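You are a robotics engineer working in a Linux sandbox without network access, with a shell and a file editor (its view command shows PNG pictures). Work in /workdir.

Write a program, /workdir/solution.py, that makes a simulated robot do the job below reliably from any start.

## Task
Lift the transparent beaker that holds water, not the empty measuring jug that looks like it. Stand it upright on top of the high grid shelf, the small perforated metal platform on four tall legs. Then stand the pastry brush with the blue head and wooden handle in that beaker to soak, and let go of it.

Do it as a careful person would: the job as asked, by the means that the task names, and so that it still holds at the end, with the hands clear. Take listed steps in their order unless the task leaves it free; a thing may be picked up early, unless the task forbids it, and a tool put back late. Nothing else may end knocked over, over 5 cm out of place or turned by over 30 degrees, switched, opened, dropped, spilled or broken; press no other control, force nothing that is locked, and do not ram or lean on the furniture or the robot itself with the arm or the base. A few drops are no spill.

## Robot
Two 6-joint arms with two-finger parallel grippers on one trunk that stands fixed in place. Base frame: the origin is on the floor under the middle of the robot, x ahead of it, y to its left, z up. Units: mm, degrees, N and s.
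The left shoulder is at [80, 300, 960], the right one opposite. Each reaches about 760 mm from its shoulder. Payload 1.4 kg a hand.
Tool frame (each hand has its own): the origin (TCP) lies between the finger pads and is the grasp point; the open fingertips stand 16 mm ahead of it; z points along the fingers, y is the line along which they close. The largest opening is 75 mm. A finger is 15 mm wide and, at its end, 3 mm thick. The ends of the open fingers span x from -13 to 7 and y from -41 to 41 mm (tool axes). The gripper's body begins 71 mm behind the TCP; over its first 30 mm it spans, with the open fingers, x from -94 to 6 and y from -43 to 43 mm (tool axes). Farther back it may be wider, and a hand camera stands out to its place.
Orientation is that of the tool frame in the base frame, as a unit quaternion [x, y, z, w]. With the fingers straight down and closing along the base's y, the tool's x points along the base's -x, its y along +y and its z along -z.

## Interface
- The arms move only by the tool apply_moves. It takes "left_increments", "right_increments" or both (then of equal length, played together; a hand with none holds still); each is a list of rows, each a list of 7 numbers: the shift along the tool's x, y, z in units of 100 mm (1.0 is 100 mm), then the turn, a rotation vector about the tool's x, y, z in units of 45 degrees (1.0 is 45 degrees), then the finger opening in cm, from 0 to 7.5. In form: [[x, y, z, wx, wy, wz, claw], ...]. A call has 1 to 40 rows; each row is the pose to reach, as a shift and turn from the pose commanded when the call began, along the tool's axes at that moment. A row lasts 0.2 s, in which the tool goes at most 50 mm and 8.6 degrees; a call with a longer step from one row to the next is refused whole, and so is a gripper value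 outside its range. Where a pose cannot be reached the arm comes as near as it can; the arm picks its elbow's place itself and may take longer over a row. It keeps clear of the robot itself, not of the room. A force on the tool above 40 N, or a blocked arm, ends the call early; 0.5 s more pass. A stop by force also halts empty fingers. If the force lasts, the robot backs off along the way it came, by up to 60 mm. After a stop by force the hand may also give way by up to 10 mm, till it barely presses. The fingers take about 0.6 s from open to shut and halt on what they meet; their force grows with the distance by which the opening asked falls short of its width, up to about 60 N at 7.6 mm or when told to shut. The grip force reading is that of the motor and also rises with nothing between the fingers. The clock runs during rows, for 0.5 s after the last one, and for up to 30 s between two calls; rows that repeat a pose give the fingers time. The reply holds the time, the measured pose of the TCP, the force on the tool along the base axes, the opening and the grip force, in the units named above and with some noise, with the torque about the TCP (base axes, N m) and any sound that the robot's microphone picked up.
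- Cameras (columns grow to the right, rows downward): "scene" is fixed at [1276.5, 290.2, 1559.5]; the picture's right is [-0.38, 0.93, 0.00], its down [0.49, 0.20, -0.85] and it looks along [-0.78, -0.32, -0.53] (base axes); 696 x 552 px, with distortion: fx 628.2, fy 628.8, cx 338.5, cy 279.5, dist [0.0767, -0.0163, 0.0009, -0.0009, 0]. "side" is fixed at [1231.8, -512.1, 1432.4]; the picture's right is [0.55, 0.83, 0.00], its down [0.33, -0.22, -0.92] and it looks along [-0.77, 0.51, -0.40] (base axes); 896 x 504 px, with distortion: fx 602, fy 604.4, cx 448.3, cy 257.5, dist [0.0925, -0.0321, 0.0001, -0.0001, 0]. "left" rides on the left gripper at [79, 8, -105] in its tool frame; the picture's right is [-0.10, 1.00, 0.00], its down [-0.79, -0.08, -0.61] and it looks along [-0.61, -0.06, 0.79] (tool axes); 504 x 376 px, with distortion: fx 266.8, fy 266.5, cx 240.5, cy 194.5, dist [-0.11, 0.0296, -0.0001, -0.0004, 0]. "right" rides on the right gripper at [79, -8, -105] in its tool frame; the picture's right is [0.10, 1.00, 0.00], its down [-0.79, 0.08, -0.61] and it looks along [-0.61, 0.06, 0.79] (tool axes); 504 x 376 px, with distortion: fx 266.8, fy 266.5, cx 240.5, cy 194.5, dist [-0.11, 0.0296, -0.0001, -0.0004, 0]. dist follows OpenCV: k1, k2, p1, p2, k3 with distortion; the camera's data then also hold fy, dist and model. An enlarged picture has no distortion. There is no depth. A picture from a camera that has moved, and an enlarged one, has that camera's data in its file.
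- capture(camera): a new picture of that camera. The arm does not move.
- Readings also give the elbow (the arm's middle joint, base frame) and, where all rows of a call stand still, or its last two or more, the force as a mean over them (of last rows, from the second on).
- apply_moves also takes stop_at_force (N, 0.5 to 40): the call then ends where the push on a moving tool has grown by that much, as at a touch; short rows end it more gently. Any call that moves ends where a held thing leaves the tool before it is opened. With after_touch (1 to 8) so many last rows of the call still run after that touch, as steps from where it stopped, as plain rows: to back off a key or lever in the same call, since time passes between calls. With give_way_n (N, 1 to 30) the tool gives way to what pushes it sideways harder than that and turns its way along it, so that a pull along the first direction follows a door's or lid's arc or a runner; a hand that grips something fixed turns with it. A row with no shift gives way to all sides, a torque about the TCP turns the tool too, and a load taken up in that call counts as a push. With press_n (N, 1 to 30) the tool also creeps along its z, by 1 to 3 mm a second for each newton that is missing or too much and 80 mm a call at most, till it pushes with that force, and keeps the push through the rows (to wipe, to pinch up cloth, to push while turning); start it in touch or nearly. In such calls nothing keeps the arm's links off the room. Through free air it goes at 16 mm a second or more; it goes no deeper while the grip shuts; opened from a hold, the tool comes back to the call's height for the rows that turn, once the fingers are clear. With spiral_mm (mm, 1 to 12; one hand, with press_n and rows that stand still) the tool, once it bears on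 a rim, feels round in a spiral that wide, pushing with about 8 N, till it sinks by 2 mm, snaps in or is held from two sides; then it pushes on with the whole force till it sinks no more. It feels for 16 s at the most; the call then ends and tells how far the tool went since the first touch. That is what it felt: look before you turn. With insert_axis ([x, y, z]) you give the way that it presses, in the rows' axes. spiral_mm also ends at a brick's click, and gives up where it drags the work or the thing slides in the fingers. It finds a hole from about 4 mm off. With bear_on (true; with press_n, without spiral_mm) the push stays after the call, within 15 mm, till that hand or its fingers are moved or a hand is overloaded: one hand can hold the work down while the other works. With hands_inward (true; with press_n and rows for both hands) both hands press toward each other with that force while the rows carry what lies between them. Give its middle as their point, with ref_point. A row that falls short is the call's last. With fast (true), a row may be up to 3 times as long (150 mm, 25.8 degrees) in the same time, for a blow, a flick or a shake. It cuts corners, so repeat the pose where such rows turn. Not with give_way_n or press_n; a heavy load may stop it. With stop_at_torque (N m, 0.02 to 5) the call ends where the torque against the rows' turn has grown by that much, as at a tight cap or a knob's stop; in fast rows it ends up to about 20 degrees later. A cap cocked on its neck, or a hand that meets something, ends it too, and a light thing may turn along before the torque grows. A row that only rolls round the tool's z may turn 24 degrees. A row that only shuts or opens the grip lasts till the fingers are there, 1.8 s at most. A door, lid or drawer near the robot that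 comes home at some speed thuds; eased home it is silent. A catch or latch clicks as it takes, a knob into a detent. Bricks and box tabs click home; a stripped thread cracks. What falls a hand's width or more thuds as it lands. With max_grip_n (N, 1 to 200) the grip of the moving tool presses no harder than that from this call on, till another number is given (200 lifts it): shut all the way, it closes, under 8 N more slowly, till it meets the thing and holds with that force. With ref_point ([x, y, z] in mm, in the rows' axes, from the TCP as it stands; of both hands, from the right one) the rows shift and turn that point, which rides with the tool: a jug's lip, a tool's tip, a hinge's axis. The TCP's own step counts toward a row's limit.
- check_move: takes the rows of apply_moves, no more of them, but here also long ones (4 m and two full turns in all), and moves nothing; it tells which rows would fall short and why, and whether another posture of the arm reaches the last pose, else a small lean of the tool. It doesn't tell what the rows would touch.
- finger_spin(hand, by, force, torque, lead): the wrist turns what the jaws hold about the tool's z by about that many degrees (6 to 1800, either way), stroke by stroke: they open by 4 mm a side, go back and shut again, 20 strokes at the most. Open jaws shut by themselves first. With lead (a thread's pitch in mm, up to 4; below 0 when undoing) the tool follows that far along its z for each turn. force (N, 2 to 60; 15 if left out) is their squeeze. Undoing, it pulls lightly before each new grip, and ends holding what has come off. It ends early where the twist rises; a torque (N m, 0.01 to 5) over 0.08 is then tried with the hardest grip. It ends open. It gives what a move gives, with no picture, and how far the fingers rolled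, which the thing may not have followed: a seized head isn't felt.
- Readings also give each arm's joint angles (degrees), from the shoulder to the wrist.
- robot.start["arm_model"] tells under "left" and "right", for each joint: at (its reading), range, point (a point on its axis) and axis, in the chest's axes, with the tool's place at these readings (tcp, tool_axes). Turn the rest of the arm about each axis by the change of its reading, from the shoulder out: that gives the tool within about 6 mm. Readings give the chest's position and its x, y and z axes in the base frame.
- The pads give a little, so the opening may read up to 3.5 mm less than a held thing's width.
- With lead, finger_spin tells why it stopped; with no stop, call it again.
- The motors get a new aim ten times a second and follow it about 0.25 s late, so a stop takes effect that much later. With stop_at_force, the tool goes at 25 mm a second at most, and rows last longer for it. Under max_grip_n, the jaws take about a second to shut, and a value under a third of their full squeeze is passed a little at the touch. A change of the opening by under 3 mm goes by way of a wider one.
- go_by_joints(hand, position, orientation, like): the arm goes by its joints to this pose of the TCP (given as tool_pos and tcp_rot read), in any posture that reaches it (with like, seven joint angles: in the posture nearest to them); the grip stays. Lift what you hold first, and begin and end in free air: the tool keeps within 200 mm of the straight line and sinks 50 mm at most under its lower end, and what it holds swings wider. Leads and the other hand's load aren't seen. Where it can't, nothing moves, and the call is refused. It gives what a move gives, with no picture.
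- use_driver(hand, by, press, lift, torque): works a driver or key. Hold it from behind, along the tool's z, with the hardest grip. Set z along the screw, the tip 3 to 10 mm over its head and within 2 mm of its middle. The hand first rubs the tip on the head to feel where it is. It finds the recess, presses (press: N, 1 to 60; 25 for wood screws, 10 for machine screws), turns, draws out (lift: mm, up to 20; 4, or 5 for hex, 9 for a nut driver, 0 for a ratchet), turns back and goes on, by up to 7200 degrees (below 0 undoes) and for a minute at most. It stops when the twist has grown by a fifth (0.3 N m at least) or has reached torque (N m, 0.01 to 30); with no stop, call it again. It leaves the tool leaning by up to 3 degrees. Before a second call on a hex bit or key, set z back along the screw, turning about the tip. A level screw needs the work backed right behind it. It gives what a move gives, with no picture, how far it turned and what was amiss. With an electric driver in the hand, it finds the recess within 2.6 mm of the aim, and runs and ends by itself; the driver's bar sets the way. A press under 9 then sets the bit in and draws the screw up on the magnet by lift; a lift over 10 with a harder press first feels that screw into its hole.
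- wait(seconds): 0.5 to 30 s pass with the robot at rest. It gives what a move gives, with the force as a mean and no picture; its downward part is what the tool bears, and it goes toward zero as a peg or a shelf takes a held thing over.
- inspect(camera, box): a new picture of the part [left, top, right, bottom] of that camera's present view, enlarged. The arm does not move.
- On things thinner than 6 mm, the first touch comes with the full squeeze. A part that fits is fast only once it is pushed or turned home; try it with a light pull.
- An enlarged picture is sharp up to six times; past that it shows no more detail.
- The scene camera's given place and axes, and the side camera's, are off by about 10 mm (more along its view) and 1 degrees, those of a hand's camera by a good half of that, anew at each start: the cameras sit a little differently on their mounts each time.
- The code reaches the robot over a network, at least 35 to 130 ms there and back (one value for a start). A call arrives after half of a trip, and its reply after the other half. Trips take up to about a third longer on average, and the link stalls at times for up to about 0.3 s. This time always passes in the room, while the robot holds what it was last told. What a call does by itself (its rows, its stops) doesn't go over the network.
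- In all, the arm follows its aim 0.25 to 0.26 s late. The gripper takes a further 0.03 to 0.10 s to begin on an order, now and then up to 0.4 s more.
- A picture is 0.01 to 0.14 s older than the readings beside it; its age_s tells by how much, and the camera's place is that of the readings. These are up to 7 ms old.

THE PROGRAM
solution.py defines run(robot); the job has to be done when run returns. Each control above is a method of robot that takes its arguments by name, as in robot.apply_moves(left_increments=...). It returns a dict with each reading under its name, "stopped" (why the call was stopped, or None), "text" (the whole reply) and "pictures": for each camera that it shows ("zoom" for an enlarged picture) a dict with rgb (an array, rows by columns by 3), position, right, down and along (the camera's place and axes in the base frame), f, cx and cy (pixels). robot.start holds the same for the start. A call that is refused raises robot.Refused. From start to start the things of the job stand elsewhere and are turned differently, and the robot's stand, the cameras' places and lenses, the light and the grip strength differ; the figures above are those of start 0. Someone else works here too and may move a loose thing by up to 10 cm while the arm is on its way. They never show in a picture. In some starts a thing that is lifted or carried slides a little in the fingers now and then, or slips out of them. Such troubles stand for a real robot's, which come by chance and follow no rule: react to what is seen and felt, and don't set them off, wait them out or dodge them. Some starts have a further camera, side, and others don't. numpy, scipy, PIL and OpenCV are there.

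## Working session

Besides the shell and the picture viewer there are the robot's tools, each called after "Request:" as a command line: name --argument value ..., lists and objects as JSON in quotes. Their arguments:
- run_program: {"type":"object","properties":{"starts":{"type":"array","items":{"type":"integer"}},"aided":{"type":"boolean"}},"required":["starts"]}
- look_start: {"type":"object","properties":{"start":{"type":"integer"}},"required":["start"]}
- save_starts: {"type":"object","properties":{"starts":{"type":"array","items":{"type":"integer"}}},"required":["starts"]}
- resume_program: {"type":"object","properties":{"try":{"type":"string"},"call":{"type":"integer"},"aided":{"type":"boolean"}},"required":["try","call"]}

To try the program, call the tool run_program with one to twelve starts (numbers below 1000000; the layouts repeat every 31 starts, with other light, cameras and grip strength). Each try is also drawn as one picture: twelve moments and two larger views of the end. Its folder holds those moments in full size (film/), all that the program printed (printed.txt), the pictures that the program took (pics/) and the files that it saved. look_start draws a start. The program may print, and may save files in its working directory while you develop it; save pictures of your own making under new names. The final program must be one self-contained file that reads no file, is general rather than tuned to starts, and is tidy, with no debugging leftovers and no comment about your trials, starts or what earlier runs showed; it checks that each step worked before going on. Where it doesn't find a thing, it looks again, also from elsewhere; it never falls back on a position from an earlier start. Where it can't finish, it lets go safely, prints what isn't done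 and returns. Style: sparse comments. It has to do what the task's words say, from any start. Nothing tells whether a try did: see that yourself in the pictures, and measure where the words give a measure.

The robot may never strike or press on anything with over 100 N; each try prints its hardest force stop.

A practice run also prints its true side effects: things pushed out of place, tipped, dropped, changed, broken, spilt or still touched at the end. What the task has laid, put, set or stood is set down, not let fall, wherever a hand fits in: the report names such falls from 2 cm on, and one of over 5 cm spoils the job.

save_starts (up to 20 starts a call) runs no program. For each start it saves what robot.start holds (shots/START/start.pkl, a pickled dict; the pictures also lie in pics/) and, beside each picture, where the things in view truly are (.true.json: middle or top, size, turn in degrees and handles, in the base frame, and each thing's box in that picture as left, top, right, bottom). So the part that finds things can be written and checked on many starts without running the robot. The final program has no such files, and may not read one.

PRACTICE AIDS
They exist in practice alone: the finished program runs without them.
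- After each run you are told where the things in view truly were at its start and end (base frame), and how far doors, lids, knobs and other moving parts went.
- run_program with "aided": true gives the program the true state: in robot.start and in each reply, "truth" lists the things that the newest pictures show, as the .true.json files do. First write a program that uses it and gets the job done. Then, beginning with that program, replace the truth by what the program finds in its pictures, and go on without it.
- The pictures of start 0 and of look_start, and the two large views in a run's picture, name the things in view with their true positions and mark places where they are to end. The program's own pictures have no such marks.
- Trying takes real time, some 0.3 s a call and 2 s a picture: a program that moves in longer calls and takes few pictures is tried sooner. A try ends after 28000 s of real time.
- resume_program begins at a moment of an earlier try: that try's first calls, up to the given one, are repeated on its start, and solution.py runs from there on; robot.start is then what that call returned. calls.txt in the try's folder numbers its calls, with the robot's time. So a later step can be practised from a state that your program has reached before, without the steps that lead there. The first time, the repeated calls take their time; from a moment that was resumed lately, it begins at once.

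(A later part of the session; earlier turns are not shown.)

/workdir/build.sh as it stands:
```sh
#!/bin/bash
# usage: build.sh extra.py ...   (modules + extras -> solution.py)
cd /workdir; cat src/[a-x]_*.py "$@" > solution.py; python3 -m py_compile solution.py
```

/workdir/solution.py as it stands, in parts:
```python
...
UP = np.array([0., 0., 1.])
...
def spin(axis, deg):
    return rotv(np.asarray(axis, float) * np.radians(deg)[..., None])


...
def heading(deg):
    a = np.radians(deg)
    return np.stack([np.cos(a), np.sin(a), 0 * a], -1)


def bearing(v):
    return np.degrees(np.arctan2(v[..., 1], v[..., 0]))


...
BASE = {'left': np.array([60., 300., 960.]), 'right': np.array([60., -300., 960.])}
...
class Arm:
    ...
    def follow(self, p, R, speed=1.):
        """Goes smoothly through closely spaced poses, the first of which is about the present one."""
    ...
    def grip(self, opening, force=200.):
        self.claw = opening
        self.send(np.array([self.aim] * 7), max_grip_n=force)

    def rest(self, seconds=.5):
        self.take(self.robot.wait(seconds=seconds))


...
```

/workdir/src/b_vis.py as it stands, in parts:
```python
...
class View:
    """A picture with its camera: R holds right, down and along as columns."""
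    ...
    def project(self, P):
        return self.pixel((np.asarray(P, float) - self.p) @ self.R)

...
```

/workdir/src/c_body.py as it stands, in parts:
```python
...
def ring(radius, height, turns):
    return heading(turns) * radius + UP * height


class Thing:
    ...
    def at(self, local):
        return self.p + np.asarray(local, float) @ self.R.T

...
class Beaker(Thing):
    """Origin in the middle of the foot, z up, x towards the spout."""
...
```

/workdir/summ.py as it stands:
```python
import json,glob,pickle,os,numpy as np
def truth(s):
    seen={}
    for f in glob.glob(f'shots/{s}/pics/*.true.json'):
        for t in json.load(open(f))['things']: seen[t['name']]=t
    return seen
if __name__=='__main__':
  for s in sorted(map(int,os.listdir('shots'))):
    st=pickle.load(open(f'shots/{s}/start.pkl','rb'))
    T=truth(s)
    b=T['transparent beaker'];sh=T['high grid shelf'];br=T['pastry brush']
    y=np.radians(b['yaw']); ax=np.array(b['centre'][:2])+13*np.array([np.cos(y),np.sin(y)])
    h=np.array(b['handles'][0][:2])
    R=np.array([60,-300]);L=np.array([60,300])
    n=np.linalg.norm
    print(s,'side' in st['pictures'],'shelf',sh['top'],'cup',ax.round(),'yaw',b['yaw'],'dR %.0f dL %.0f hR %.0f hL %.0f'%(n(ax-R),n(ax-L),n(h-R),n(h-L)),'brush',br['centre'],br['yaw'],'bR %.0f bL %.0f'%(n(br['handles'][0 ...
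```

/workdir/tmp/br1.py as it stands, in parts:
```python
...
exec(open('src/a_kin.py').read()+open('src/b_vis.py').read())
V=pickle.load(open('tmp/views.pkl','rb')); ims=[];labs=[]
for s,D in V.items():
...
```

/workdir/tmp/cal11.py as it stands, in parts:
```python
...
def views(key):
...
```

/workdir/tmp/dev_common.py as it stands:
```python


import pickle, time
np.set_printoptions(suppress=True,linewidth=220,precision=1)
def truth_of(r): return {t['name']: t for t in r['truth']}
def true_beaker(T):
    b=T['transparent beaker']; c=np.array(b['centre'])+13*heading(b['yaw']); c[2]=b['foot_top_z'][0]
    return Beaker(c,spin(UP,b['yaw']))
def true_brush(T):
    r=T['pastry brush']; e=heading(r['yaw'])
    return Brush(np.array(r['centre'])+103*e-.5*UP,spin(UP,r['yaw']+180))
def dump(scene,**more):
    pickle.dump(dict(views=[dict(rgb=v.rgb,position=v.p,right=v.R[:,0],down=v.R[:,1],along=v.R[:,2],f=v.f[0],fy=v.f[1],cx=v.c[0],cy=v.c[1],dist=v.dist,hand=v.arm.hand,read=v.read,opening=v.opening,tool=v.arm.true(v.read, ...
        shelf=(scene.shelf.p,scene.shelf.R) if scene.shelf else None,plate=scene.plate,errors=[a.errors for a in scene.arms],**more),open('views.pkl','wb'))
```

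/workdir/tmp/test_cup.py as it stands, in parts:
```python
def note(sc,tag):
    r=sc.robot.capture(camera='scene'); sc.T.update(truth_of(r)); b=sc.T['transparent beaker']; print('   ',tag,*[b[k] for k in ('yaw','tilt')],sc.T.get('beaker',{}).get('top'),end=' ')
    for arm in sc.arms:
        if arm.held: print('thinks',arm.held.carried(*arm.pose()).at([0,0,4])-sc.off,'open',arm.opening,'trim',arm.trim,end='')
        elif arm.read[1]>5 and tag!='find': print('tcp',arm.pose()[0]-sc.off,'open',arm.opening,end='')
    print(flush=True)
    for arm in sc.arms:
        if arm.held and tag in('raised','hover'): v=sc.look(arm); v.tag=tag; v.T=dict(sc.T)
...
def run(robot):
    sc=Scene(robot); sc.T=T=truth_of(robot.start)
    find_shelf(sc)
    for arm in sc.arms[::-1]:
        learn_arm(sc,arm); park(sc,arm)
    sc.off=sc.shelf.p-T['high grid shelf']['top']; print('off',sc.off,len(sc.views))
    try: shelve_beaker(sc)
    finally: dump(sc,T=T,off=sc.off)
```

View /workdir/runs/015_start0/film.png

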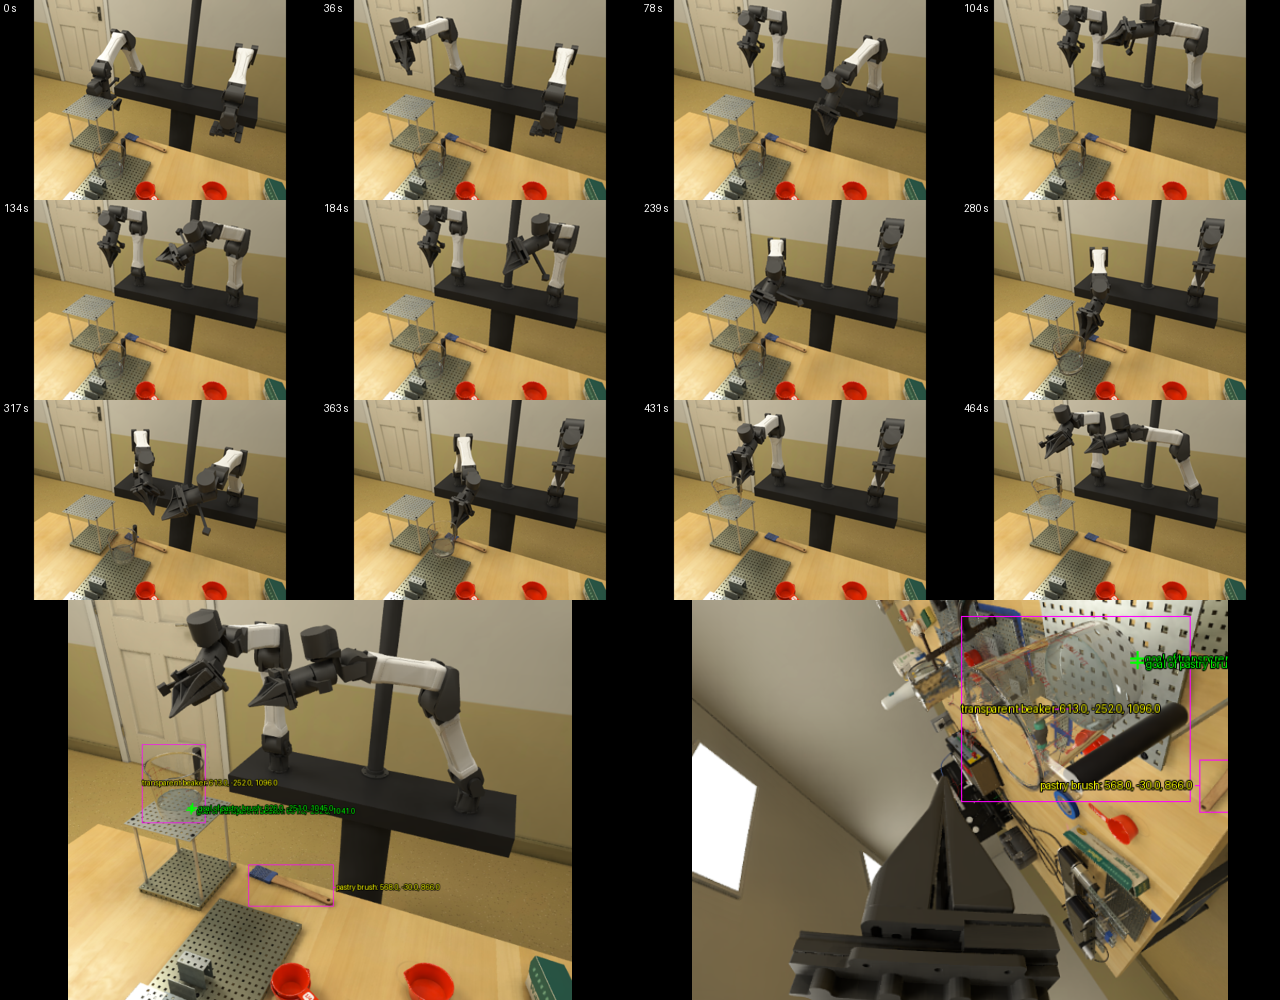

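Request:
run_program --starts '[2,9,18,21,26,16]' --aided true

```text
start 2: the program crashed; ended at 392 s after 133 calls; force stops 0; side effects: beaker tipped; spilled 149 ml or g; something was spilt; picture: runs/016_start2/film.png
truly, at the start (base frame, mm): transparent beaker middle [775.0, -71.0, 928.0], turned 91.0 degrees; high grid shelf top [631.0, -252.0, 1041.0], turned 0.0 degrees; pastry brush middle [620.0, 103.0, 866.0], turned -104.0 degrees; beaker top [775.0, -58.0, 877.0], turned 91.0 degrees; measuring cup middle [757.0, 296.0, 877.0], turned 0.0 degrees; wax paper box lid middle [772.0, 520.0, 919.0], turned to 18.6 degrees (shut 0.0, open 130.0); wax paper box middle [769.0, 532.0, 886.0], turned 18.0 degrees; wax paper roll middle [768.0, 534.0, 883.0], turned 18.0 degrees
truly, at the end (base frame, mm): transparent beaker middle [577.0, -53.0, 904.0], turned 86.0 degrees; high grid shelf top [631.0, -252.0, 1041.0], turned 0.0 degrees; pastry brush middle [620.0, 103.0, 866.0], turned -104.0 degrees; beaker top [628.0, -42.0, 903.0], turned 86.0 degrees; measuring cup middle [828.0, 113.0, 882.0], turned 63.0 degrees; measuring cup middle [821.0, 108.0, 875.0], turned 63.0 degrees; measuring cup middle [757.0, 296.0, 877.0], turned 0.0 degrees; screwdriver middle [958.0, 175.0, 928.0], turned 0.0 degrees
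truly, parts that move: wax paper box lid turns from 0 (shut) to 130 (open) degrees: 18.6 at the start, 18.6 to 18.6 on the way, 18.6 at the end; upright clamp screw turns from 0 (shut) to 3700 (open) degrees: 7.3 at the start, 7.3 to 7.3 on the way, 7.3 at the end
off [-1.2 -0.9  0.3] 6
    find 91.0 0 [775.0, -58.0, 877.0] 
    find 91.0 0 [775.0, -58.0, 877.0] 
plan right 24.0 [ 46.4  26.5 111.2] 10 -61 0.8 0.4 [698.6 -58.9 873.3] 61
    shut 87.0 1 [777.0, -56.0, 877.0] tcp [746.9 -12.1 988.7] open 2.3
    raised 86.0 8 [767.0, -44.0, 882.0] thinks [772.  -59.4 891.8] open 2.3 trim [ 0.  -0.4  0.  -0.  -0.1  0.1]
    hover 57.0 9 [704.0, -40.0, 883.0] thinks [702.2 -57.2 891.4] open 2.3 trim [-0.   0.5  0.2 -0.   0.   0.2]
    down 57.0 7 [708.0, -43.0, 881.0] thinks [705.1 -54.1 887.6] open 2.3 trim [-0.   0.5  0.2 -0.   0.   0.2]
    borne 59.0 1 [706.0, -48.0, 877.0] tcp [699.2   1.7 988.6] open 2.2
    open 59.0 0 [702.0, -50.0, 877.0] tcp [697.9  -0.4 989.9] open 24.2
    find 59.0 0 [702.0, -50.0, 877.0] 
    find 59.0 0 [702.0, -50.0, 877.0] 
plan right 24.0 [ 25.5  47.5 102.5] 25 -28 6.5 6.5 [ 629.9 -253.1 1041.1] 40
    shut 55.0 3 [701.0, -49.0, 879.0] tcp [675.6  -5.9 977.5] open 8.5
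    raised 67.0 4 [690.0, -46.0, 880.0] thinks [691.9 -54.7 905.4] open 2.0 trim [ 0.   0.2 -0.2  1.7  0.1  0.1]
the right arm was stopped: stopped in row 14 (right hand): the held thing left the tool; the commanded pose is now the measured one
    trouble 86.0 83 [628.0, -42.0, 903.0] thinks [648.6 -55.6 991.8] open 0.0 trim [0. 0. 0. 0. 0. 0.]
    find 86.0 83 [628.0, -42.0, 903.0] 
    find 86.0 83 [628.0, -42.0, 903.0] 
Traceback (most recent call last):
  File "solution.py", line 1058, in run
    try: shelve_beaker(sc)
         ~~~~~~~~~~~~~^^^^
  File "solution.py", line 1004, in shelve_beaker
    raise Trouble('the beaker is out of reach')
<run_path>.Trouble: the beaker is out of reach

start 9: the program ran to its end; ended at 403 s after 145 calls; force stops 0; side effects: none; picture: runs/016_start9/film.png
truly, at the start (base frame, mm): transparent beaker middle [744.0, 20.0, 928.0], turned -143.0 degrees; high grid shelf top [581.0, -152.0, 1041.0], turned 0.0 degrees; pastry brush middle [601.0, 216.0, 866.0], turned 139.0 degrees; measuring cup middle [707.0, 396.0, 877.0], turned 0.0 degrees; measuring cup middle [771.0, 208.0, 875.0], turned 63.0 degrees; measuring cup middle [778.0, 213.0, 882.0], turned 63.0 degrees
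truly, at the end (base frame, mm): transparent beaker middle [594.0, -150.0, 1096.0], turned 165.0 degrees; high grid shelf top [581.0, -152.0, 1041.0], turned 0.0 degrees; pastry brush middle [601.0, 216.0, 866.0], turned 139.0 degrees; beaker top [581.0, -147.0, 1045.0], turned 165.0 degrees
truly, parts that move: wax paper box lid turns from 0 (shut) to 130 (open) degrees: 18.6 at the start, 18.6 to 18.6 on the way, 18.6 at the end; upright clamp handle slides from 0 (shut) to -43 (open) mm: 0 at the start, 0 to 0 on the way, 0 at the end; upright clamp screw turns from 0 (shut) to 3700 (open) degrees: 7.3 at the start, 7.3 to 7.3 on the way, 7.3 at the end
off [0.7 0.1 0.8] 6
    find -143.0 0 None 
    find -143.0 0 [733.0, 12.0, 877.0] 
plan left 24.0 [-35.3 -40.3 108.6] 15 138 3.0 3.0 [659.4  12.3 873.8] 172
    shut -149.0 2 [733.0, 12.0, 877.0] tcp [737.4  64.8 981.8] open 6.6
    raised -148.0 3 [733.0, 12.0, 877.0] thinks [730.1  15.2 889.8] open 6.0 trim [-0.  -0.6  0.2 -0.4  0.1  0.1]
    hover 168.0 3 [664.0, 11.0, 889.0] thinks [660.6  12.4 888.5] open 5.9 trim [ 0.   0.5  0.1 -0.6 -0.1  0.2]
    down 168.0 4 [665.0, 12.0, 879.0] thinks [660.9  12.6 878.4] open 5.9 trim [ 0.   0.5  0.1 -0.6 -0.1  0.2]
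    borne 168.0 3 [664.0, 12.0, 879.0] tcp [700.6  48.7 983.1] open 5.9
    open 169.0 0 [663.0, 12.0, 877.0] tcp [700.5  48.6 983.3] open 24.1
    find 169.0 0 [663.0, 12.0, 877.0] 
    find 169.0 0 [663.0, 12.0, 877.0] 
plan right 24.0 [ 31.5 -44.  100.1] 30 -144 7.0 6.6 [ 581.8 -151.8 1041.8] 165
    shut 168.0 1 [663.0, 15.0, 877.0] tcp [640.7  60.1 972.6] open 6.9
    raised 168.0 2 [656.0, 13.0, 905.0] thinks [654.7   7.8 904.5] open 5.9 trim [ 0.1 -0.5  0.2 -0.2 -0.1  0.2]
    hover 165.0 2 [582.0, -144.0, 1087.0] thinks [ 579.8 -152.1 1085.2] open 6.3 trim [ 0.1 -0.5  0.2 -0.2 -0.1  0.2]
    down 165.0 3 [583.0, -145.0, 1050.0] thinks [ 580.2 -152.4 1048.5] open 6.3 trim [ 0.1 -0.5  0.2 -0.2 -0.1  0.2]
    borne 165.0 2 [582.0, -146.0, 1046.0] tcp [ 559.6 -102.4 1141.3] open 6.2
    open 165.0 0 [581.0, -147.0, 1045.0] tcp [ 559.7 -101.8 1140.6] open 24.0
    find 165.0 0 [581.0, -147.0, 1045.0] 
    find 165.0 0 [581.0, -147.0, 1045.0]

start 18: the program ran to its end; ended at 500 s after 179 calls; force stops 0; side effects: none; picture: runs/016_start18/film.png
truly, at the start (base frame, mm): transparent beaker middle [768.0, -27.0, 928.0], turned 106.0 degrees; high grid shelf top [631.0, -202.0, 1041.0], turned 0.0 degrees; pastry brush middle [598.0, 31.0, 866.0], turned 96.0 degrees; beaker top [764.0, -14.0, 877.0], turned 106.0 degrees; measuring cup middle [757.0, 346.0, 877.0], turned 0.0 degrees; measuring cup middle [821.0, 158.0, 875.0], turned 63.0 degrees; measuring cup middle [828.0, 163.0, 882.0], turned 63.0 degrees
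truly, at the end (base frame, mm): transparent beaker middle [635.0, -209.0, 1096.0], turned 77.0 degrees; high grid shelf top [631.0, -202.0, 1041.0], turned 0.0 degrees; pastry brush middle [598.0, 31.0, 866.0], turned 96.0 degrees; beaker top [638.0, -196.0, 1045.0], turned 77.0 degrees; measuring cup middle [828.0, 163.0, 882.0], turned 63.0 degrees
truly, parts that move: wax paper box lid turns from 0 (shut) to 130 (open) degrees: 18.6 at the start, 18.6 to 18.6 on the way, 18.6 at the end; upright clamp screw turns from 0 (shut) to 3700 (open) degrees: 7.3 at the start, 7.3 to 7.3 on the way, 7.3 at the end; upright clamp handle slides from 0 (shut) to -43 (open) mm: 0 at the start, 0 to 0 on the way, 0 at the end; upright clamp pad slides from -58 (shut) to 42 (open) mm: 0.1 at the start, 0.1 to 0.1 on the way, 0.1 at the end
off [ 0.9 -1.3 -1.2] 7
    find 106.0 0 [764.0, -14.0, 877.0] 
    find 106.0 0 [764.0, -14.0, 877.0] 
plan right 24.0 [-48.3  22.7 112.7] 7 -114 -0.5 -1.7 [705.3  -0.8 871.8] 91
    shut 109.0 0 [766.0, -13.0, 877.0] tcp [756.5 -67.6 991.4] open 0.0
the fingers did not get the beaker
    trouble 109.0 0 [766.0, -13.0, 877.0] tcp [756.5 -67.6 991.4] open 0.0
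    find 109.0 0 [766.0, -13.0, 877.0] 
    find 109.0 0 [766.0, -13.0, 877.0] 
plan right 24.0 [-46.1  26.8 112.7] 7 -119 0.0 -1.3 [706.6   0.  871.8] 94
    shut 112.0 2 [766.0, -11.0, 878.0] tcp [756.2 -65.3 986.5] open 5.6
    raised 104.0 5 [773.0, -19.0, 887.0] thinks [760.6 -14.4 888.3] open 4.3 trim [-0.  -0.2  0.2  0.4 -0.   0.3]
    hover 89.0 5 [715.0, -8.0, 884.0] thinks [703.6  -0.7 885.7] open 4.3 trim [-0.  -0.2  0.2  0.4 -0.   0.3]
    down 89.0 5 [717.0, -5.0, 880.0] thinks [705.9   2.1 880.4] open 4.3 trim [-0.  -0.2  0.2  0.4 -0.   0.3]
    borne 89.0 6 [720.0, -4.0, 880.0] tcp [682.8 -46.6 988.3] open 4.2
    open 88.0 0 [715.0, -4.0, 877.0] tcp [681.7 -47.1 990. ] open 24.4
    find 88.0 0 [715.0, -4.0, 877.0] 
    find 88.0 0 [715.0, -4.0, 877.0] 
plan right 24.0 [ 39.8  36.2 104.2] 22 -48 5.7 5.6 [ 632.  -203.5 1040. ] 65
    shut 86.0 1 [712.0, -3.0, 877.0] tcp [682.2  36.5 974.6] open 7.7
    raised 92.0 5 [712.0, 1.0, 908.0] thinks [706.2  -8.9 905.8] open 5.6 trim [-0.1 -0.4  0.2 -0.4  0.1  0.1]
    hover 69.0 5 [640.0, -198.0, 1090.0] thinks [ 630.2 -202.9 1088.2] open 5.6 trim [ 0.   0.3 -0.3 -0.2 -0.3  0. ]
    down 69.0 5 [641.0, -196.0, 1048.0] thinks [ 631.5 -201.5 1046.5] open 5.6 trim [ 0.   0.3 -0.3 -0.2 -0.3  0. ]
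    borne 69.0 6 [641.0, -196.0, 1049.0] tcp [ 614.3 -149.8 1147.2] open 5.6
    open 77.0 0 [638.0, -196.0, 1045.0] tcp [ 615.1 -149.3 1148.1] open 24.5
    find 77.0 0 [638.0, -196.0, 1045.0] 
    find 77.0 0 [638.0, -196.0, 1045.0]

start 21: the program ran to its end; ended at 299 s after 102 calls; force stops 0; side effects: none; picture: runs/016_start21/film.png
truly, at the start (base frame, mm): transparent beaker middle [668.0, -89.0, 928.0], turned -86.0 degrees; high grid shelf top [581.0, -252.0, 1041.0], turned 0.0 degrees; pastry brush middle [516.0, 57.0, 866.0], turned 88.0 degrees; measuring cup middle [707.0, 296.0, 877.0], turned 0.0 degrees; wax paper box lid middle [722.0, 520.0, 919.0], turned to 18.6 degrees (shut 0.0, open 130.0); wax paper box middle [719.0, 532.0, 886.0], turned 18.0 degrees; wax paper roll middle [718.0, 534.0, 883.0], turned 18.0 degrees; measuring cup middle [771.0, 108.0, 875.0], turned 63.0 degrees; measuring cup middle [778.0, 113.0, 882.0], turned 63.0 degrees
truly, at the end (base frame, mm): transparent beaker middle [574.0, -246.0, 1096.0], turned -50.0 degrees; high grid shelf top [581.0, -252.0, 1041.0], turned 0.0 degrees; pastry brush middle [516.0, 57.0, 866.0], turned 88.0 degrees; beaker top [582.0, -256.0, 1045.0], turned -50.0 degrees
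truly, parts that move: wax paper box lid turns from 0 (shut) to 130 (open) degrees: 18.6 at the start, 18.6 to 18.6 on the way, 18.6 at the end
off [-1.8 -0.9  1.8] 6
    find -86.0 0 None 
    find -86.0 0 [669.0, -102.0, 877.0] 
plan right 24.0 [ 39.  -36.8 107.2] 17 47 4.0 3.0 [ 579.7 -252.1 1043.1] -50
    shut -84.0 0 [669.0, -102.0, 877.0] tcp [ 634.3 -143.3  981.1] open 6.6
    raised -85.0 1 [652.0, -111.0, 900.0] thinks [ 654.1 -106.3  899.7] open 6.2 trim [-0.1 -0.1 -0.1  0.7  0.1  0.1]
    hover -49.0 1 [582.0, -256.0, 1088.0] thinks [ 580.6 -251.2 1087.2] open 6.1 trim [ 0.1  0.2 -0.1 -0.2 -0.1 -0.1]
    down -49.0 1 [582.0, -256.0, 1047.0] thinks [ 579.9 -251.3 1046.7] open 6.1 trim [ 0.1  0.2 -0.1 -0.2 -0.1 -0.1]
    borne -50.0 2 [583.0, -256.0, 1046.0] tcp [ 576.3 -305.2 1150.2] open 5.7
    open -50.0 0 [582.0, -256.0, 1045.0] tcp [ 577.7 -304.8 1149.5] open 23.9
    find -50.0 0 [582.0, -256.0, 1045.0] 
    find -50.0 0 [582.0, -256.0, 1045.0]

start 26: the program ran to its end; ended at 266 s after 95 calls; force stops 0; side effects: none; picture: runs/016_start26/film.png
truly, at the start (base frame, mm): transparent beaker middle [724.0, -27.0, 928.0], turned -147.0 degrees; high grid shelf top [581.0, -202.0, 1041.0], turned 0.0 degrees; pastry brush middle [535.0, 12.0, 866.0], turned -72.0 degrees; beaker top [713.0, -34.0, 877.0], turned -147.0 degrees; measuring cup middle [707.0, 346.0, 877.0], turned 0.0 degrees; measuring cup middle [771.0, 158.0, 875.0], turned 63.0 degrees; measuring cup middle [778.0, 163.0, 882.0], turned 63.0 degrees; wax paper box lid middle [722.0, 570.0, 919.0], turned to 18.6 degrees (shut 0.0, open 130.0); wax paper box middle [719.0, 582.0, 886.0], turned 18.0 degrees
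truly, at the end (base frame, mm): transparent beaker middle [589.0, -195.0, 1096.0], turned -157.0 degrees; high grid shelf top [581.0, -202.0, 1041.0], turned 0.0 degrees; pastry brush middle [535.0, 12.0, 866.0], turned -72.0 degrees; beaker top [577.0, -200.0, 1045.0], turned -157.0 degrees
truly, parts that move: wax paper box lid turns from 0 (shut) to 130 (open) degrees: 18.6 at the start, 18.6 to 18.6 on the way, 18.6 at the end
off [-3.3 -2.2  1.2] 6
    find -147.0 0 [713.0, -34.0, 877.0] 
    find -147.0 0 [713.0, -34.0, 877.0] 
plan right 24.0 [ -7.7 -53.3 102.5] 25 172 6.5 6.4 [ 577.6 -204.  1042.4] -155
    shut -150.0 1 [711.0, -33.0, 878.0] tcp [693.1  15.3 972. ] open 8.8
    raised -150.0 2 [701.0, -34.0, 904.0] thinks [705.2 -36.  900.4] open 8.5 trim [-0.   0.1  0.3 -0.5  0.  -0.1]
    hover -157.0 2 [580.0, -198.0, 1091.0] thinks [ 582.4 -202.3 1086.3] open 8.2 trim [-0.   0.1  0.3 -0.5  0.  -0.1]
    down -157.0 2 [580.0, -198.0, 1051.0] thinks [ 581.8 -202.3 1046.1] open 8.2 trim [-0.   0.1  0.3 -0.5  0.  -0.1]
    borne -157.0 1 [577.0, -199.0, 1046.0] tcp [ 563.1 -151.  1140.8] open 8.2
    open -157.0 0 [577.0, -200.0, 1045.0] tcp [ 563.  -150.6 1140.7] open 24.1
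    find -157.0 0 [577.0, -200.0, 1045.0] 
    find -157.0 0 [577.0, -200.0, 1045.0]

start 16: the program ran to its end; ended at 314 s after 103 calls; force stops 0; side effects: none; picture: runs/016_start16/film.png
truly, at the start (base frame, mm): transparent beaker middle [706.0, -79.0, 928.0], turned -87.0 degrees; high grid shelf top [581.0, -252.0, 1041.0], turned 0.0 degrees; pastry brush middle [520.0, 28.0, 866.0], turned -90.0 degrees; beaker top [707.0, -92.0, 877.0], turned -87.0 degrees; measuring cup middle [707.0, 296.0, 877.0], turned 0.0 degrees; wax paper box lid middle [722.0, 520.0, 919.0], turned to 18.6 degrees (shut 0.0, open 130.0); wax paper box middle [719.0, 532.0, 886.0], turned 18.0 degrees; wax paper roll middle [718.0, 534.0, 883.0], turned 18.0 degrees; measuring cup middle [771.0, 108.0, 875.0], turned 63.0 degrees; measuring cup middle [778.0, 113.0, 882.0], turned 63.0 degrees
truly, at the end (base frame, mm): transparent beaker middle [583.0, -235.0, 1096.0], turned -108.0 degrees; high grid shelf top [581.0, -252.0, 1041.0], turned 0.0 degrees; pastry brush middle [520.0, 28.0, 866.0], turned -90.0 degrees; beaker top [579.0, -247.0, 1045.0], turned -108.0 degrees
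truly, parts that move: wax paper box lid turns from 0 (shut) to 130 (open) degrees: 18.6 at the start, 18.6 to 18.6 on the way, 18.6 at the end; upright clamp handle slides from 0 (shut) to -43 (open) mm: 0 at the start, 0 to 0 on the way, 0 at the end
off [-0.  -1.7  1.5] 6
    find -87.0 0 [707.0, -92.0, 877.0] 
    find -87.0 0 [707.0, -92.0, 877.0] 
plan right 24.0 [-48.8 -23.4 100.1] 30 116 6.6 5.8 [ 581.1 -253.6 1042.6] -105
    shut -90.0 1 [706.0, -91.0, 877.0] tcp [681.3 -45.4 971.4] open 7.2
    raised -90.0 1 [697.0, -92.0, 903.0] thinks [698.5 -96.3 900.9] open 7.4 trim [ 0.  -0.1  0.1 -0.3 -0.  -0.2]
    hover -108.0 1 [582.0, -247.0, 1086.0] thinks [ 581.  -254.7 1083.9] open 7.3 trim [ 0.  -0.1  0.1 -0.3 -0.  -0.2]
    down -108.0 2 [582.0, -248.0, 1051.0] thinks [ 581.1 -254.6 1048.2] open 7.3 trim [ 0.  -0.1  0.1 -0.3 -0.  -0.2]
    borne -108.0 2 [579.0, -247.0, 1046.0] tcp [ 569.1 -200.1 1140.5] open 7.3
    open -108.0 0 [579.0, -247.0, 1045.0] tcp [ 570.9 -200.  1138.7] open 24.1
    find -108.0 0 [579.0, -247.0, 1045.0] 
    find -108.0 0 [579.0, -247.0, 1045.0]
```

```bash
cd /workdir && cat > tmp/test_slip.py <<'EOF'


def carry(scene, arm, grip, source, stand, lift):
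    def poses(states):
        R = spin(UP, states[..., 3])
        return states[..., :3] + R @ grip.p, R @ grip.R
    start = np.r_[source.p, bearing(source.R[:, 0])]
    top = start + np.r_[90 * (UP + .3 * heading(bearing(BASE[arm.hand] - source.p))), 0]
    if lift < 20: return old_carry(scene, arm, grip, source, stand, lift)
    way = np.linspace(start, top, 10)
    for a, b in zip(way, way[1:]):
        arm.follow(*poses(np.linspace(a, b, 10)), .4); scene.note('step')
    for k in range(4):
        arm.rest(2); scene.note('wait')
    for a, b in zip(way[::-1], way[::-1][1:]):
        arm.follow(*poses(np.linspace(a, b, 10)), .4)
    scene.note('low')
    raise SystemExit
EOF
echo "old_carry=carry" > tmp/keep.py
./build.sh tmp/dev_common.py tmp/test_cup.py tmp/keep.py tmp/test_slip.py && sed -i 's/    raise SystemExit/    raise KeyError/; s/    finally: dump(sc,T=T,off=sc.off)/    except KeyError: pass/' solution.py && python -c "import solution"
```

```text
(no output)
```

Request:
run_program --starts '[0,29,2]' --aided true

```text
start 0: the program ran to its end; ended at 292 s after 107 calls; force stops 0; side effects: beaker is still touched; picture: runs/017_start0/film.png
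truly, at the start (base frame, mm): transparent beaker middle [770.0, -71.0, 928.0], turned -4.0 degrees; high grid shelf top [631.0, -252.0, 1041.0], turned 0.0 degrees; pastry brush middle [568.0, -30.0, 866.0], turned -98.0 degrees; measuring cup middle [757.0, 296.0, 877.0], turned 0.0 degrees; wax paper box lid middle [772.0, 520.0, 919.0], turned to 18.6 degrees (shut 0.0, open 130.0); wax paper box middle [769.0, 532.0, 886.0], turned 18.0 degrees; wax paper roll middle [768.0, 534.0, 883.0], turned 18.0 degrees
truly, at the end (base frame, mm): transparent beaker middle [768.0, -69.0, 941.0], turned -5.0 degrees; high grid shelf top [631.0, -252.0, 1041.0], turned 0.0 degrees; pastry brush middle [568.0, -30.0, 866.0], turned -98.0 degrees; beaker top [780.0, -70.0, 889.0], turned -5.0 degrees; measuring cup middle [821.0, 108.0, 875.0], turned 63.0 degrees; measuring cup middle [828.0, 113.0, 882.0], turned 63.0 degrees; screwdriver middle [958.0, 175.0, 928.0], turned 0.0 degrees; measuring cup middle [757.0, 296.0, 877.0], turned 0.0 degrees
truly, parts that move: wax paper box lid turns from 0 (shut) to 130 (open) degrees: 18.6 at the start, 18.6 to 18.6 on the way, 18.6 at the end
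off [ 0.  -1.   0.7] 7
    find -4.0 0 None 
    find -4.0 0 [783.0, -72.0, 877.0] 
plan right 34.0 [-86.5   0.   70. ] 25 0 9.6 9.6 [ 631.4 -253.3 1041.3] 5
    shut -5.0 0 [783.0, -72.0, 877.0] tcp [696.6 -66.  941.7] open 17.6
    step -5.0 1 [783.0, -72.0, 895.0] thinks [782.2 -72.8 893. ] open 17.6 trim [-0.1 -0.5 -0.2 -0.1  0.2 -0. ]
    step -5.0 1 [781.0, -73.0, 908.0] thinks [779.8 -73.2 905.3] open 17.4 trim [-0.1 -0.5 -0.2 -0.1  0.2 -0. ]
    step -5.0 1 [781.0, -73.0, 908.0] thinks [777.3 -73.4 916.4] open 17.4 trim [-0.1 -0.5 -0.2 -0.1  0.2 -0. ]
    step -5.0 1 [781.0, -73.0, 908.0] thinks [773.6 -75.2 921.7] open 17.4 trim [-0.1 -0.5 -0.2 -0.1  0.2 -0. ]
    step -5.0 1 [781.0, -73.0, 908.0] thinks [770.7 -76.7 932.7] open 17.4 trim [-0.1 -0.5 -0.2 -0.1  0.2 -0. ]
    step -5.0 2 [764.0, -78.0, 942.0] thinks [766.2 -78.3 943.8] open 17.4 trim [-0.1 -0.5 -0.2 -0.1  0.2 -0. ]
    step -5.0 2 [762.0, -79.0, 950.0] thinks [764.2 -79.2 952.2] open 17.4 trim [-0.1 -0.5 -0.2 -0.1  0.2 -0. ]
    step -5.0 2 [760.0, -80.0, 959.0] thinks [761.8 -79.6 961.2] open 17.4 trim [-0.1 -0.5 -0.2 -0.1  0.2 -0. ]
    step -5.0 2 [757.0, -81.0, 974.0] thinks [759.  -80.7 976.2] open 17.4 trim [-0.1 -0.5 -0.2 -0.1  0.2 -0. ]
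    wait -5.0 2 [757.0, -81.0, 975.0] thinks [759.1 -80.6 976.8] open 17.4 trim [-0.1 -0.5 -0.2 -0.1  0.2 -0. ]
    wait -5.0 2 [757.0, -80.0, 975.0] thinks [759.3 -80.5 977. ] open 17.4 trim [-0.1 -0.5 -0.2 -0.1  0.2 -0. ]
    wait -5.0 2 [757.0, -80.0, 976.0] thinks [759.4 -80.1 977.6] open 17.4 trim [-0.1 -0.5 -0.2 -0.1  0.2 -0. ]
    wait -5.0 2 [757.0, -80.0, 976.0] thinks [759.4 -80.  977.9] open 17.4 trim [-0.1 -0.5 -0.2 -0.1  0.2 -0. ]
    low -5.0 2 [780.0, -70.0, 889.0] thinks [783.8 -73.5 889.4] open 17.4 trim [-0.1 -0.5 -0.2 -0.1  0.2 -0. ]

start 29: the program ran to its end; ended at 393 s after 153 calls; force stops 0; side effects: beaker is still touched; picture: runs/017_start29/film.png
truly, at the start (base frame, mm): transparent beaker middle [692.0, -32.0, 928.0], turned 159.0 degrees; high grid shelf top [581.0, -202.0, 1041.0], turned 0.0 degrees; pastry brush middle [582.0, 187.0, 866.0], turned 76.0 degrees; beaker top [680.0, -27.0, 877.0], turned 159.0 degrees; measuring cup middle [707.0, 346.0, 877.0], turned 0.0 degrees; measuring cup middle [771.0, 158.0, 875.0], turned 63.0 degrees; measuring cup middle [778.0, 163.0, 882.0], turned 63.0 degrees; wax paper box lid middle [722.0, 570.0, 919.0], turned to 18.6 degrees (shut 0.0, open 130.0); wax paper box middle [719.0, 582.0, 886.0], turned 18.0 degrees; wax paper roll middle [718.0, 584.0, 883.0], turned 18.0 degrees
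truly, at the end (base frame, mm): transparent beaker middle [664.0, 55.0, 939.0], turned -145.0 degrees; high grid shelf top [581.0, -202.0, 1041.0], turned 0.0 degrees; pastry brush middle [582.0, 187.0, 866.0], turned 76.0 degrees; beaker top [654.0, 48.0, 888.0], turned -145.0 degrees; measuring cup middle [778.0, 163.0, 882.0], turned 63.0 degrees; measuring cup middle [771.0, 158.0, 875.0], turned 63.0 degrees; screwdriver middle [908.0, 225.0, 928.0], turned 0.0 degrees; measuring cup middle [707.0, 346.0, 877.0], turned 0.0 degrees
truly, parts that move: wax paper box lid turns from 0 (shut) to 130 (open) degrees: 18.6 at the start, 18.6 to 18.6 on the way, 18.6 at the end
0.2 -0.1  0.  -0. ]
    step 160.0 2 [672.0, -28.0, 906.0] thinks [671.3 -31.8 907.2] open 6.8 trim [-0.  -0.4  0.2 -0.1  0.  -0. ]
    step 160.0 2 [671.0, -28.0, 921.0] thinks [669.4 -31.8 921.9] open 6.8 trim [-0.  -0.4  0.2 -0.1  0.  -0. ]
    step 160.0 2 [668.0, -30.0, 930.0] thinks [666.1 -33.8 931. ] open 6.8 trim [-0.  -0.4  0.2 -0.1  0.  -0. ]
    step -140.0 0 [651.0, 47.0, 877.0] thinks [672.7 -32.7 956.7] open 0.0 trim [-0.  -0.4  0.2 -0.1  0.  -0. ]
the right arm was stopped: stopped in row 1 (right hand): the held thing left the tool; the commanded pose is now the measured one
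    trouble -140.0 0 [651.0, 47.0, 877.0] thinks [671.8 -33.4 955. ] open 0.0 trim [0. 0. 0. 0. 0. 0.]
    find -140.0 0 [651.0, 47.0, 877.0] 
    find -140.0 0 [651.0, 47.0, 877.0] 
plan right 24.0 [ 35.2  41.1 100.1] 30 139 7.0 7.0 [ 580.9 -202.6 1042.3] -135
    shut -144.0 1 [655.0, 49.0, 878.0] tcp [651.1  -6.2 974.4] open 5.6
    step -144.0 1 [650.0, 46.0, 891.0] thinks [646.6  46.6 891.6] open 5.6 trim [ 0.   0.1 -0.7  0.8  0.   0.3]
    step -144.0 1 [649.0, 45.0, 897.0] thinks [645.4  45.8 897.4] open 5.6 trim [ 0.   0.1 -0.7  0.8  0.   0.3]
    step -144.0 1 [646.0, 43.0, 907.0] thinks [642.7  44.2 907.7] open 5.6 trim [ 0.   0.1 -0.7  0.8  0.   0.3]
    step -144.0 1 [644.0, 41.0, 918.0] thinks [640.   42.7 918.6] open 5.6 trim [ 0.   0.1 -0.7  0.8  0.   0.3]
    step -144.0 1 [641.0, 40.0, 933.0] thinks [637.2  41.5 933.8] open 5.6 trim [ 0.   0.1 -0.7  0.8  0.   0.3]
    step -145.0 1 [638.0, 38.0, 935.0] thinks [633.8  39.4 935.5] open 5.6 trim [ 0.   0.1 -0.7  0.8  0.   0.3]
    step -144.0 1 [635.0, 36.0, 947.0] thinks [630.9  37.5 946.7] open 5.6 trim [ 0.   0.1 -0.7  0.8  0.   0.3]
    step -144.0 1 [633.0, 34.0, 956.0] thinks [628.5  35.9 956.5] open 5.6 trim [ 0.   0.1 -0.7  0.8  0.   0.3]
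    step -144.0 1 [629.0, 32.0, 980.0] thinks [624.   33.1 979.9] open 5.6 trim [ 0.   0.1 -0.7  0.8  0.   0.3]
    wait -144.0 1 [628.0, 32.0, 980.0] thinks [623.7  32.9 980.2] open 5.6 trim [ 0.   0.1 -0.7  0.8  0.   0.3]
    wait -144.0 1 [628.0, 32.0, 980.0] thinks [623.8  33.1 980.1] open 5.6 trim [ 0.   0.1 -0.7  0.8  0.   0.3]
    wait -144.0 1 [628.0, 32.0, 981.0] thinks [623.7  33.  980.3] open 5.6 trim [ 0.   0.1 -0.7  0.8  0.   0.3]
    wait -144.0 2 [628.0, 32.0, 981.0] thinks [623.4  33.  980.3] open 5.6 trim [ 0.   0.1 -0.7  0.8  0.   0.3]
    low -145.0 1 [654.0, 48.0, 888.0] thinks [650.1  48.8 887.1] open 5.5 trim [ 0.   0.1 -0.7  0.8  0.   0.3]

start 2: the program ran to its end; ended at 406 s after 155 calls; force stops 0; side effects: beaker is still touched; picture: runs/017_start2/film.png
truly, at the start (base frame, mm): transparent beaker middle [775.0, -71.0, 928.0], turned 91.0 degrees; high grid shelf top [631.0, -252.0, 1041.0], turned 0.0 degrees; pastry brush middle [620.0, 103.0, 866.0], turned -104.0 degrees; beaker top [775.0, -58.0, 877.0], turned 91.0 degrees; measuring cup middle [757.0, 296.0, 877.0], turned 0.0 degrees; wax paper box lid middle [772.0, 520.0, 919.0], turned to 18.6 degrees (shut 0.0, open 130.0); wax paper box middle [769.0, 532.0, 886.0], turned 18.0 degrees; wax paper roll middle [768.0, 534.0, 883.0], turned 18.0 degrees
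truly, at the end (base frame, mm): transparent beaker middle [706.0, -52.0, 932.0], turned 63.0 degrees; high grid shelf top [631.0, -252.0, 1041.0], turned 0.0 degrees; pastry brush middle [620.0, 103.0, 866.0], turned -104.0 degrees; beaker top [713.0, -38.0, 882.0], turned 63.0 degrees; measuring cup middle [828.0, 113.0, 882.0], turned 63.0 degrees; measuring cup middle [821.0, 108.0, 875.0], turned 63.0 degrees; screwdriver middle [958.0, 175.0, 928.0], turned 0.0 degrees; measuring cup middle [757.0, 296.0, 877.0], turned 0.0 degrees
truly, parts that move: wax paper box lid turns from 0 (shut) to 130 (open) degrees: 18.6 at the start, 18.6 to 18.6 on the way, 18.6 at the end
-1.3 -1.1  0.5] 6
    find 91.0 0 [775.0, -58.0, 877.0] 
    find 91.0 0 [775.0, -58.0, 877.0] 
plan right 24.0 [ 44.2  30.1 110. ] 12 -56 1.9 0.8 [713.4 -59.1 873.5] 61
    shut 88.0 0 [775.0, -57.0, 877.0] tcp [745.7 -13.7 984.7] open 4.9
    raised 90.0 6 [765.0, -48.0, 881.0] thinks [770.5 -59.6 887.6] open 4.2 trim [-0.   0.6 -1.2  0.9  0.1  0.2]
    hover 61.0 7 [718.0, -45.0, 881.0] thinks [715.6 -57.8 888. ] open 4.1 trim [ 0.   0.5 -0.1 -0.3 -0.2 -0.1]
    down 61.0 7 [723.0, -44.0, 881.0] thinks [720.7 -56.5 886.9] open 4.1 trim [ 0.   0.5 -0.1 -0.3 -0.2 -0.1]
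    borne 61.0 5 [723.0, -45.0, 880.0] tcp [711.3  -0.3 990.5] open 3.9
    open 62.0 0 [715.0, -48.0, 877.0] tcp [707.7  -1.4 989.7] open 24.2
    find 62.0 0 [714.0, -48.0, 877.0] 
    find 62.0 0 [714.0, -48.0, 877.0] 
plan right 24.0 [ 33.4  42.3 102.5] 25 -38 6.5 6.5 [ 629.7 -253.3 1041.5] 50
    shut 62.0 1 [712.0, -44.0, 877.0] tcp [690.6   0.9 980. ] open 5.6
    step 63.0 1 [711.0, -43.0, 884.0] thinks [709.2 -50.7 889.7] open 5.6 trim [ 0.   0.  -0.8  0.8  0.   0. ]
    step 63.0 2 [710.0, -44.0, 894.0] thinks [708.  -50.5 899. ] open 5.6 trim [ 0.   0.  -0.8  0.8  0.   0. ]
    step 63.0 2 [707.0, -44.0, 903.0] thinks [705.  -51.4 907.8] open 5.6 trim [ 0.   0.  -0.8  0.8  0.   0. ]
    step 63.0 2 [704.0, -45.0, 917.0] thinks [701.8 -52.6 921.3] open 5.6 trim [ 0.   0.  -0.8  0.8  0.   0. ]
    step 63.0 2 [701.0, -47.0, 925.0] thinks [699.2 -53.6 929.9] open 5.5 trim [ 0.   0.  -0.8  0.8  0.   0. ]
    step 63.0 2 [698.0, -48.0, 939.0] thinks [695.8 -54.8 943.7] open 5.5 trim [ 0.   0.  -0.8  0.8  0.   0. ]
    step 63.0 2 [695.0, -49.0, 942.0] thinks [693.  -55.9 946.1] open 5.5 trim [ 0.   0.  -0.8  0.8  0.   0. ]
    step 63.0 2 [692.0, -50.0, 955.0] thinks [689.6 -57.2 958.8] open 5.5 trim [ 0.   0.  -0.8  0.8  0.   0. ]
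    step 63.0 2 [686.0, -52.0, 966.0] thinks [683.7 -59.7 970.5] open 5.5 trim [ 0.   0.  -0.8  0.8  0.   0. ]
    wait 63.0 2 [686.0, -52.0, 966.0] thinks [683.6 -59.6 970.6] open 5.5 trim [ 0.   0.  -0.8  0.8  0.   0. ]
    wait 63.0 2 [686.0, -52.0, 966.0] thinks [683.6 -59.5 970.7] open 5.5 trim [ 0.   0.  -0.8  0.8  0.   0. ]
    wait 63.0 2 [686.0, -52.0, 966.0] thinks [683.5 -59.5 970.8] open 5.5 trim [ 0.   0.  -0.8  0.8  0.   0. ]
    wait 63.0 2 [686.0, -52.0, 966.0] thinks [683.4 -59.4 971. ] open 5.5 trim [ 0.   0.  -0.8  0.8  0.   0. ]
    low 63.0 2 [713.0, -38.0, 882.0] thinks [712.  -48.2 885.4] open 5.5 trim [ 0.   0.  -0.8  0.8  0.   0. ]
```

```bash
cd /workdir && cat > tmp/data.py <<'EOF'
import sys,glob,pickle; sys.path.insert(0,'/workdir')
from fake import *
def cup_truth(T,off):
    b=T['transparent beaker']; c=np.array(b['centre'])+13*heading(b['yaw']); 
    if 'beaker' in T and abs(T['beaker']['yaw']-b['yaw'])<1: c=np.array(T['beaker']['top'])-4*UP
    else: c[2]-=55
    return Beaker(c+off,spin(UP,b['yaw'])),b['tilt']
def load(pattern):
    out=[]
    for f in sorted(glob.glob('/workdir/runs/'+pattern+'/views.pkl')):
        D=pickle.load(open(f,'rb')); vs=[]
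        for d in D['views']:
            v=View(d); v.tag=d['tag']; v.T=d['T']; v.hand=d['hand']; v.opening=d['opening']; v.tool=d['tool']; v.read=d['read']; v.run=f.split('/')[-2]; vs.append(v)
        out.append((f.split('/')[-2],D,vs))
    return out
def draw_cup(img,v,b,s=1,col=(0,255,0)):
    for P in (ring(55,110,np.arange(0,360,10)),ring(43,0,np.arange(0,360,15)),np.array([[-86.5,0,z] for z in range(18,110,10)])):
        for u in v.project(b.at(P)): cv2.circle(img,tuple(np.round((u+.5)*s-.5).astype(int)),1,col,-1)
def sheet(imgs,name,cols=3):
    while len(imgs)%cols: imgs=imgs+[0*imgs[0]]
    cv2.imwrite(name,np.vstack([np.hstack(imgs[i:i+cols]) for i in range(0,len(imgs),cols)])[...,::-1])
def label(img,t): cv2.putText(img,t,(4,14),0,.45,(255,0,255),1,cv2.LINE_AA); return img
EOF
cat > tmp/v1.py <<'EOF'
from data import *
R=load('01[56]_*'); 
from collections import Counter
print(Counter(v.tag for r in R for v in r[2]))
for tag in ('find','check','raised'):
    vs=[(v,D) for n,D,V in R for v in V if v.tag==tag]
    vs=vs[::max(1,len(vs)//12)][:12]; imgs=[]
    for v,D in vs:
        im=v.rgb.copy(); b,t=cup_truth(v.T,D['off']); draw_cup(im,v,b); imgs.append(label(im,v.run+' '+v.hand))
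    sheet(imgs,f'tmp/m_{tag}.png',3)
EOF
cd tmp && python v1.py
```

```text
Counter({'': 64, 'find': 50, 'check': 30, 'raised': 14, 'hover': 12})
```

View /workdir/tmp/m_find.png

```text
The path /workdir/tmp/m_find.png does not exist. Please provide a valid path.
```

View /workdir/tmp/m_check.png

```text
The path /workdir/tmp/m_check.png does not exist. Please provide a valid path.
```

```bash
cd /workdir && PYTHONPATH=tmp python tmp/v1.py && ls tmp/m_*
```

```text
Traceback (most recent call last):
  File "/workdir/tmp/v1.py", line 1, in <module>
    from data import *
  File "/workdir/tmp/data.py", line 2, in <module>
    from fake import *
  File "/workdir/fake.py", line 3, in <module>
    from dev import *
  File "/workdir/dev.py", line 1, in <module>
    import sys,json,glob,pickle,os,cv2,numpy as np
ModuleNotFoundError: No module named 'cv2'
```

View /workdir/tmp/m_find.png

```text
The path /workdir/tmp/m_find.png does not exist. Please provide a valid path.
```

View /workdir/tmp/m_check.png

```text
The path /workdir/tmp/m_check.png does not exist. Please provide a valid path.
```

```bash
cd /workdir && python tmp/v1.py && ls tmp/m_*
```

```text
Counter({'': 64, 'find': 50, 'check': 30, 'raised': 14, 'hover': 12})
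tmp/m_check.png
tmp/m_find.png
tmp/m_raised.png
```

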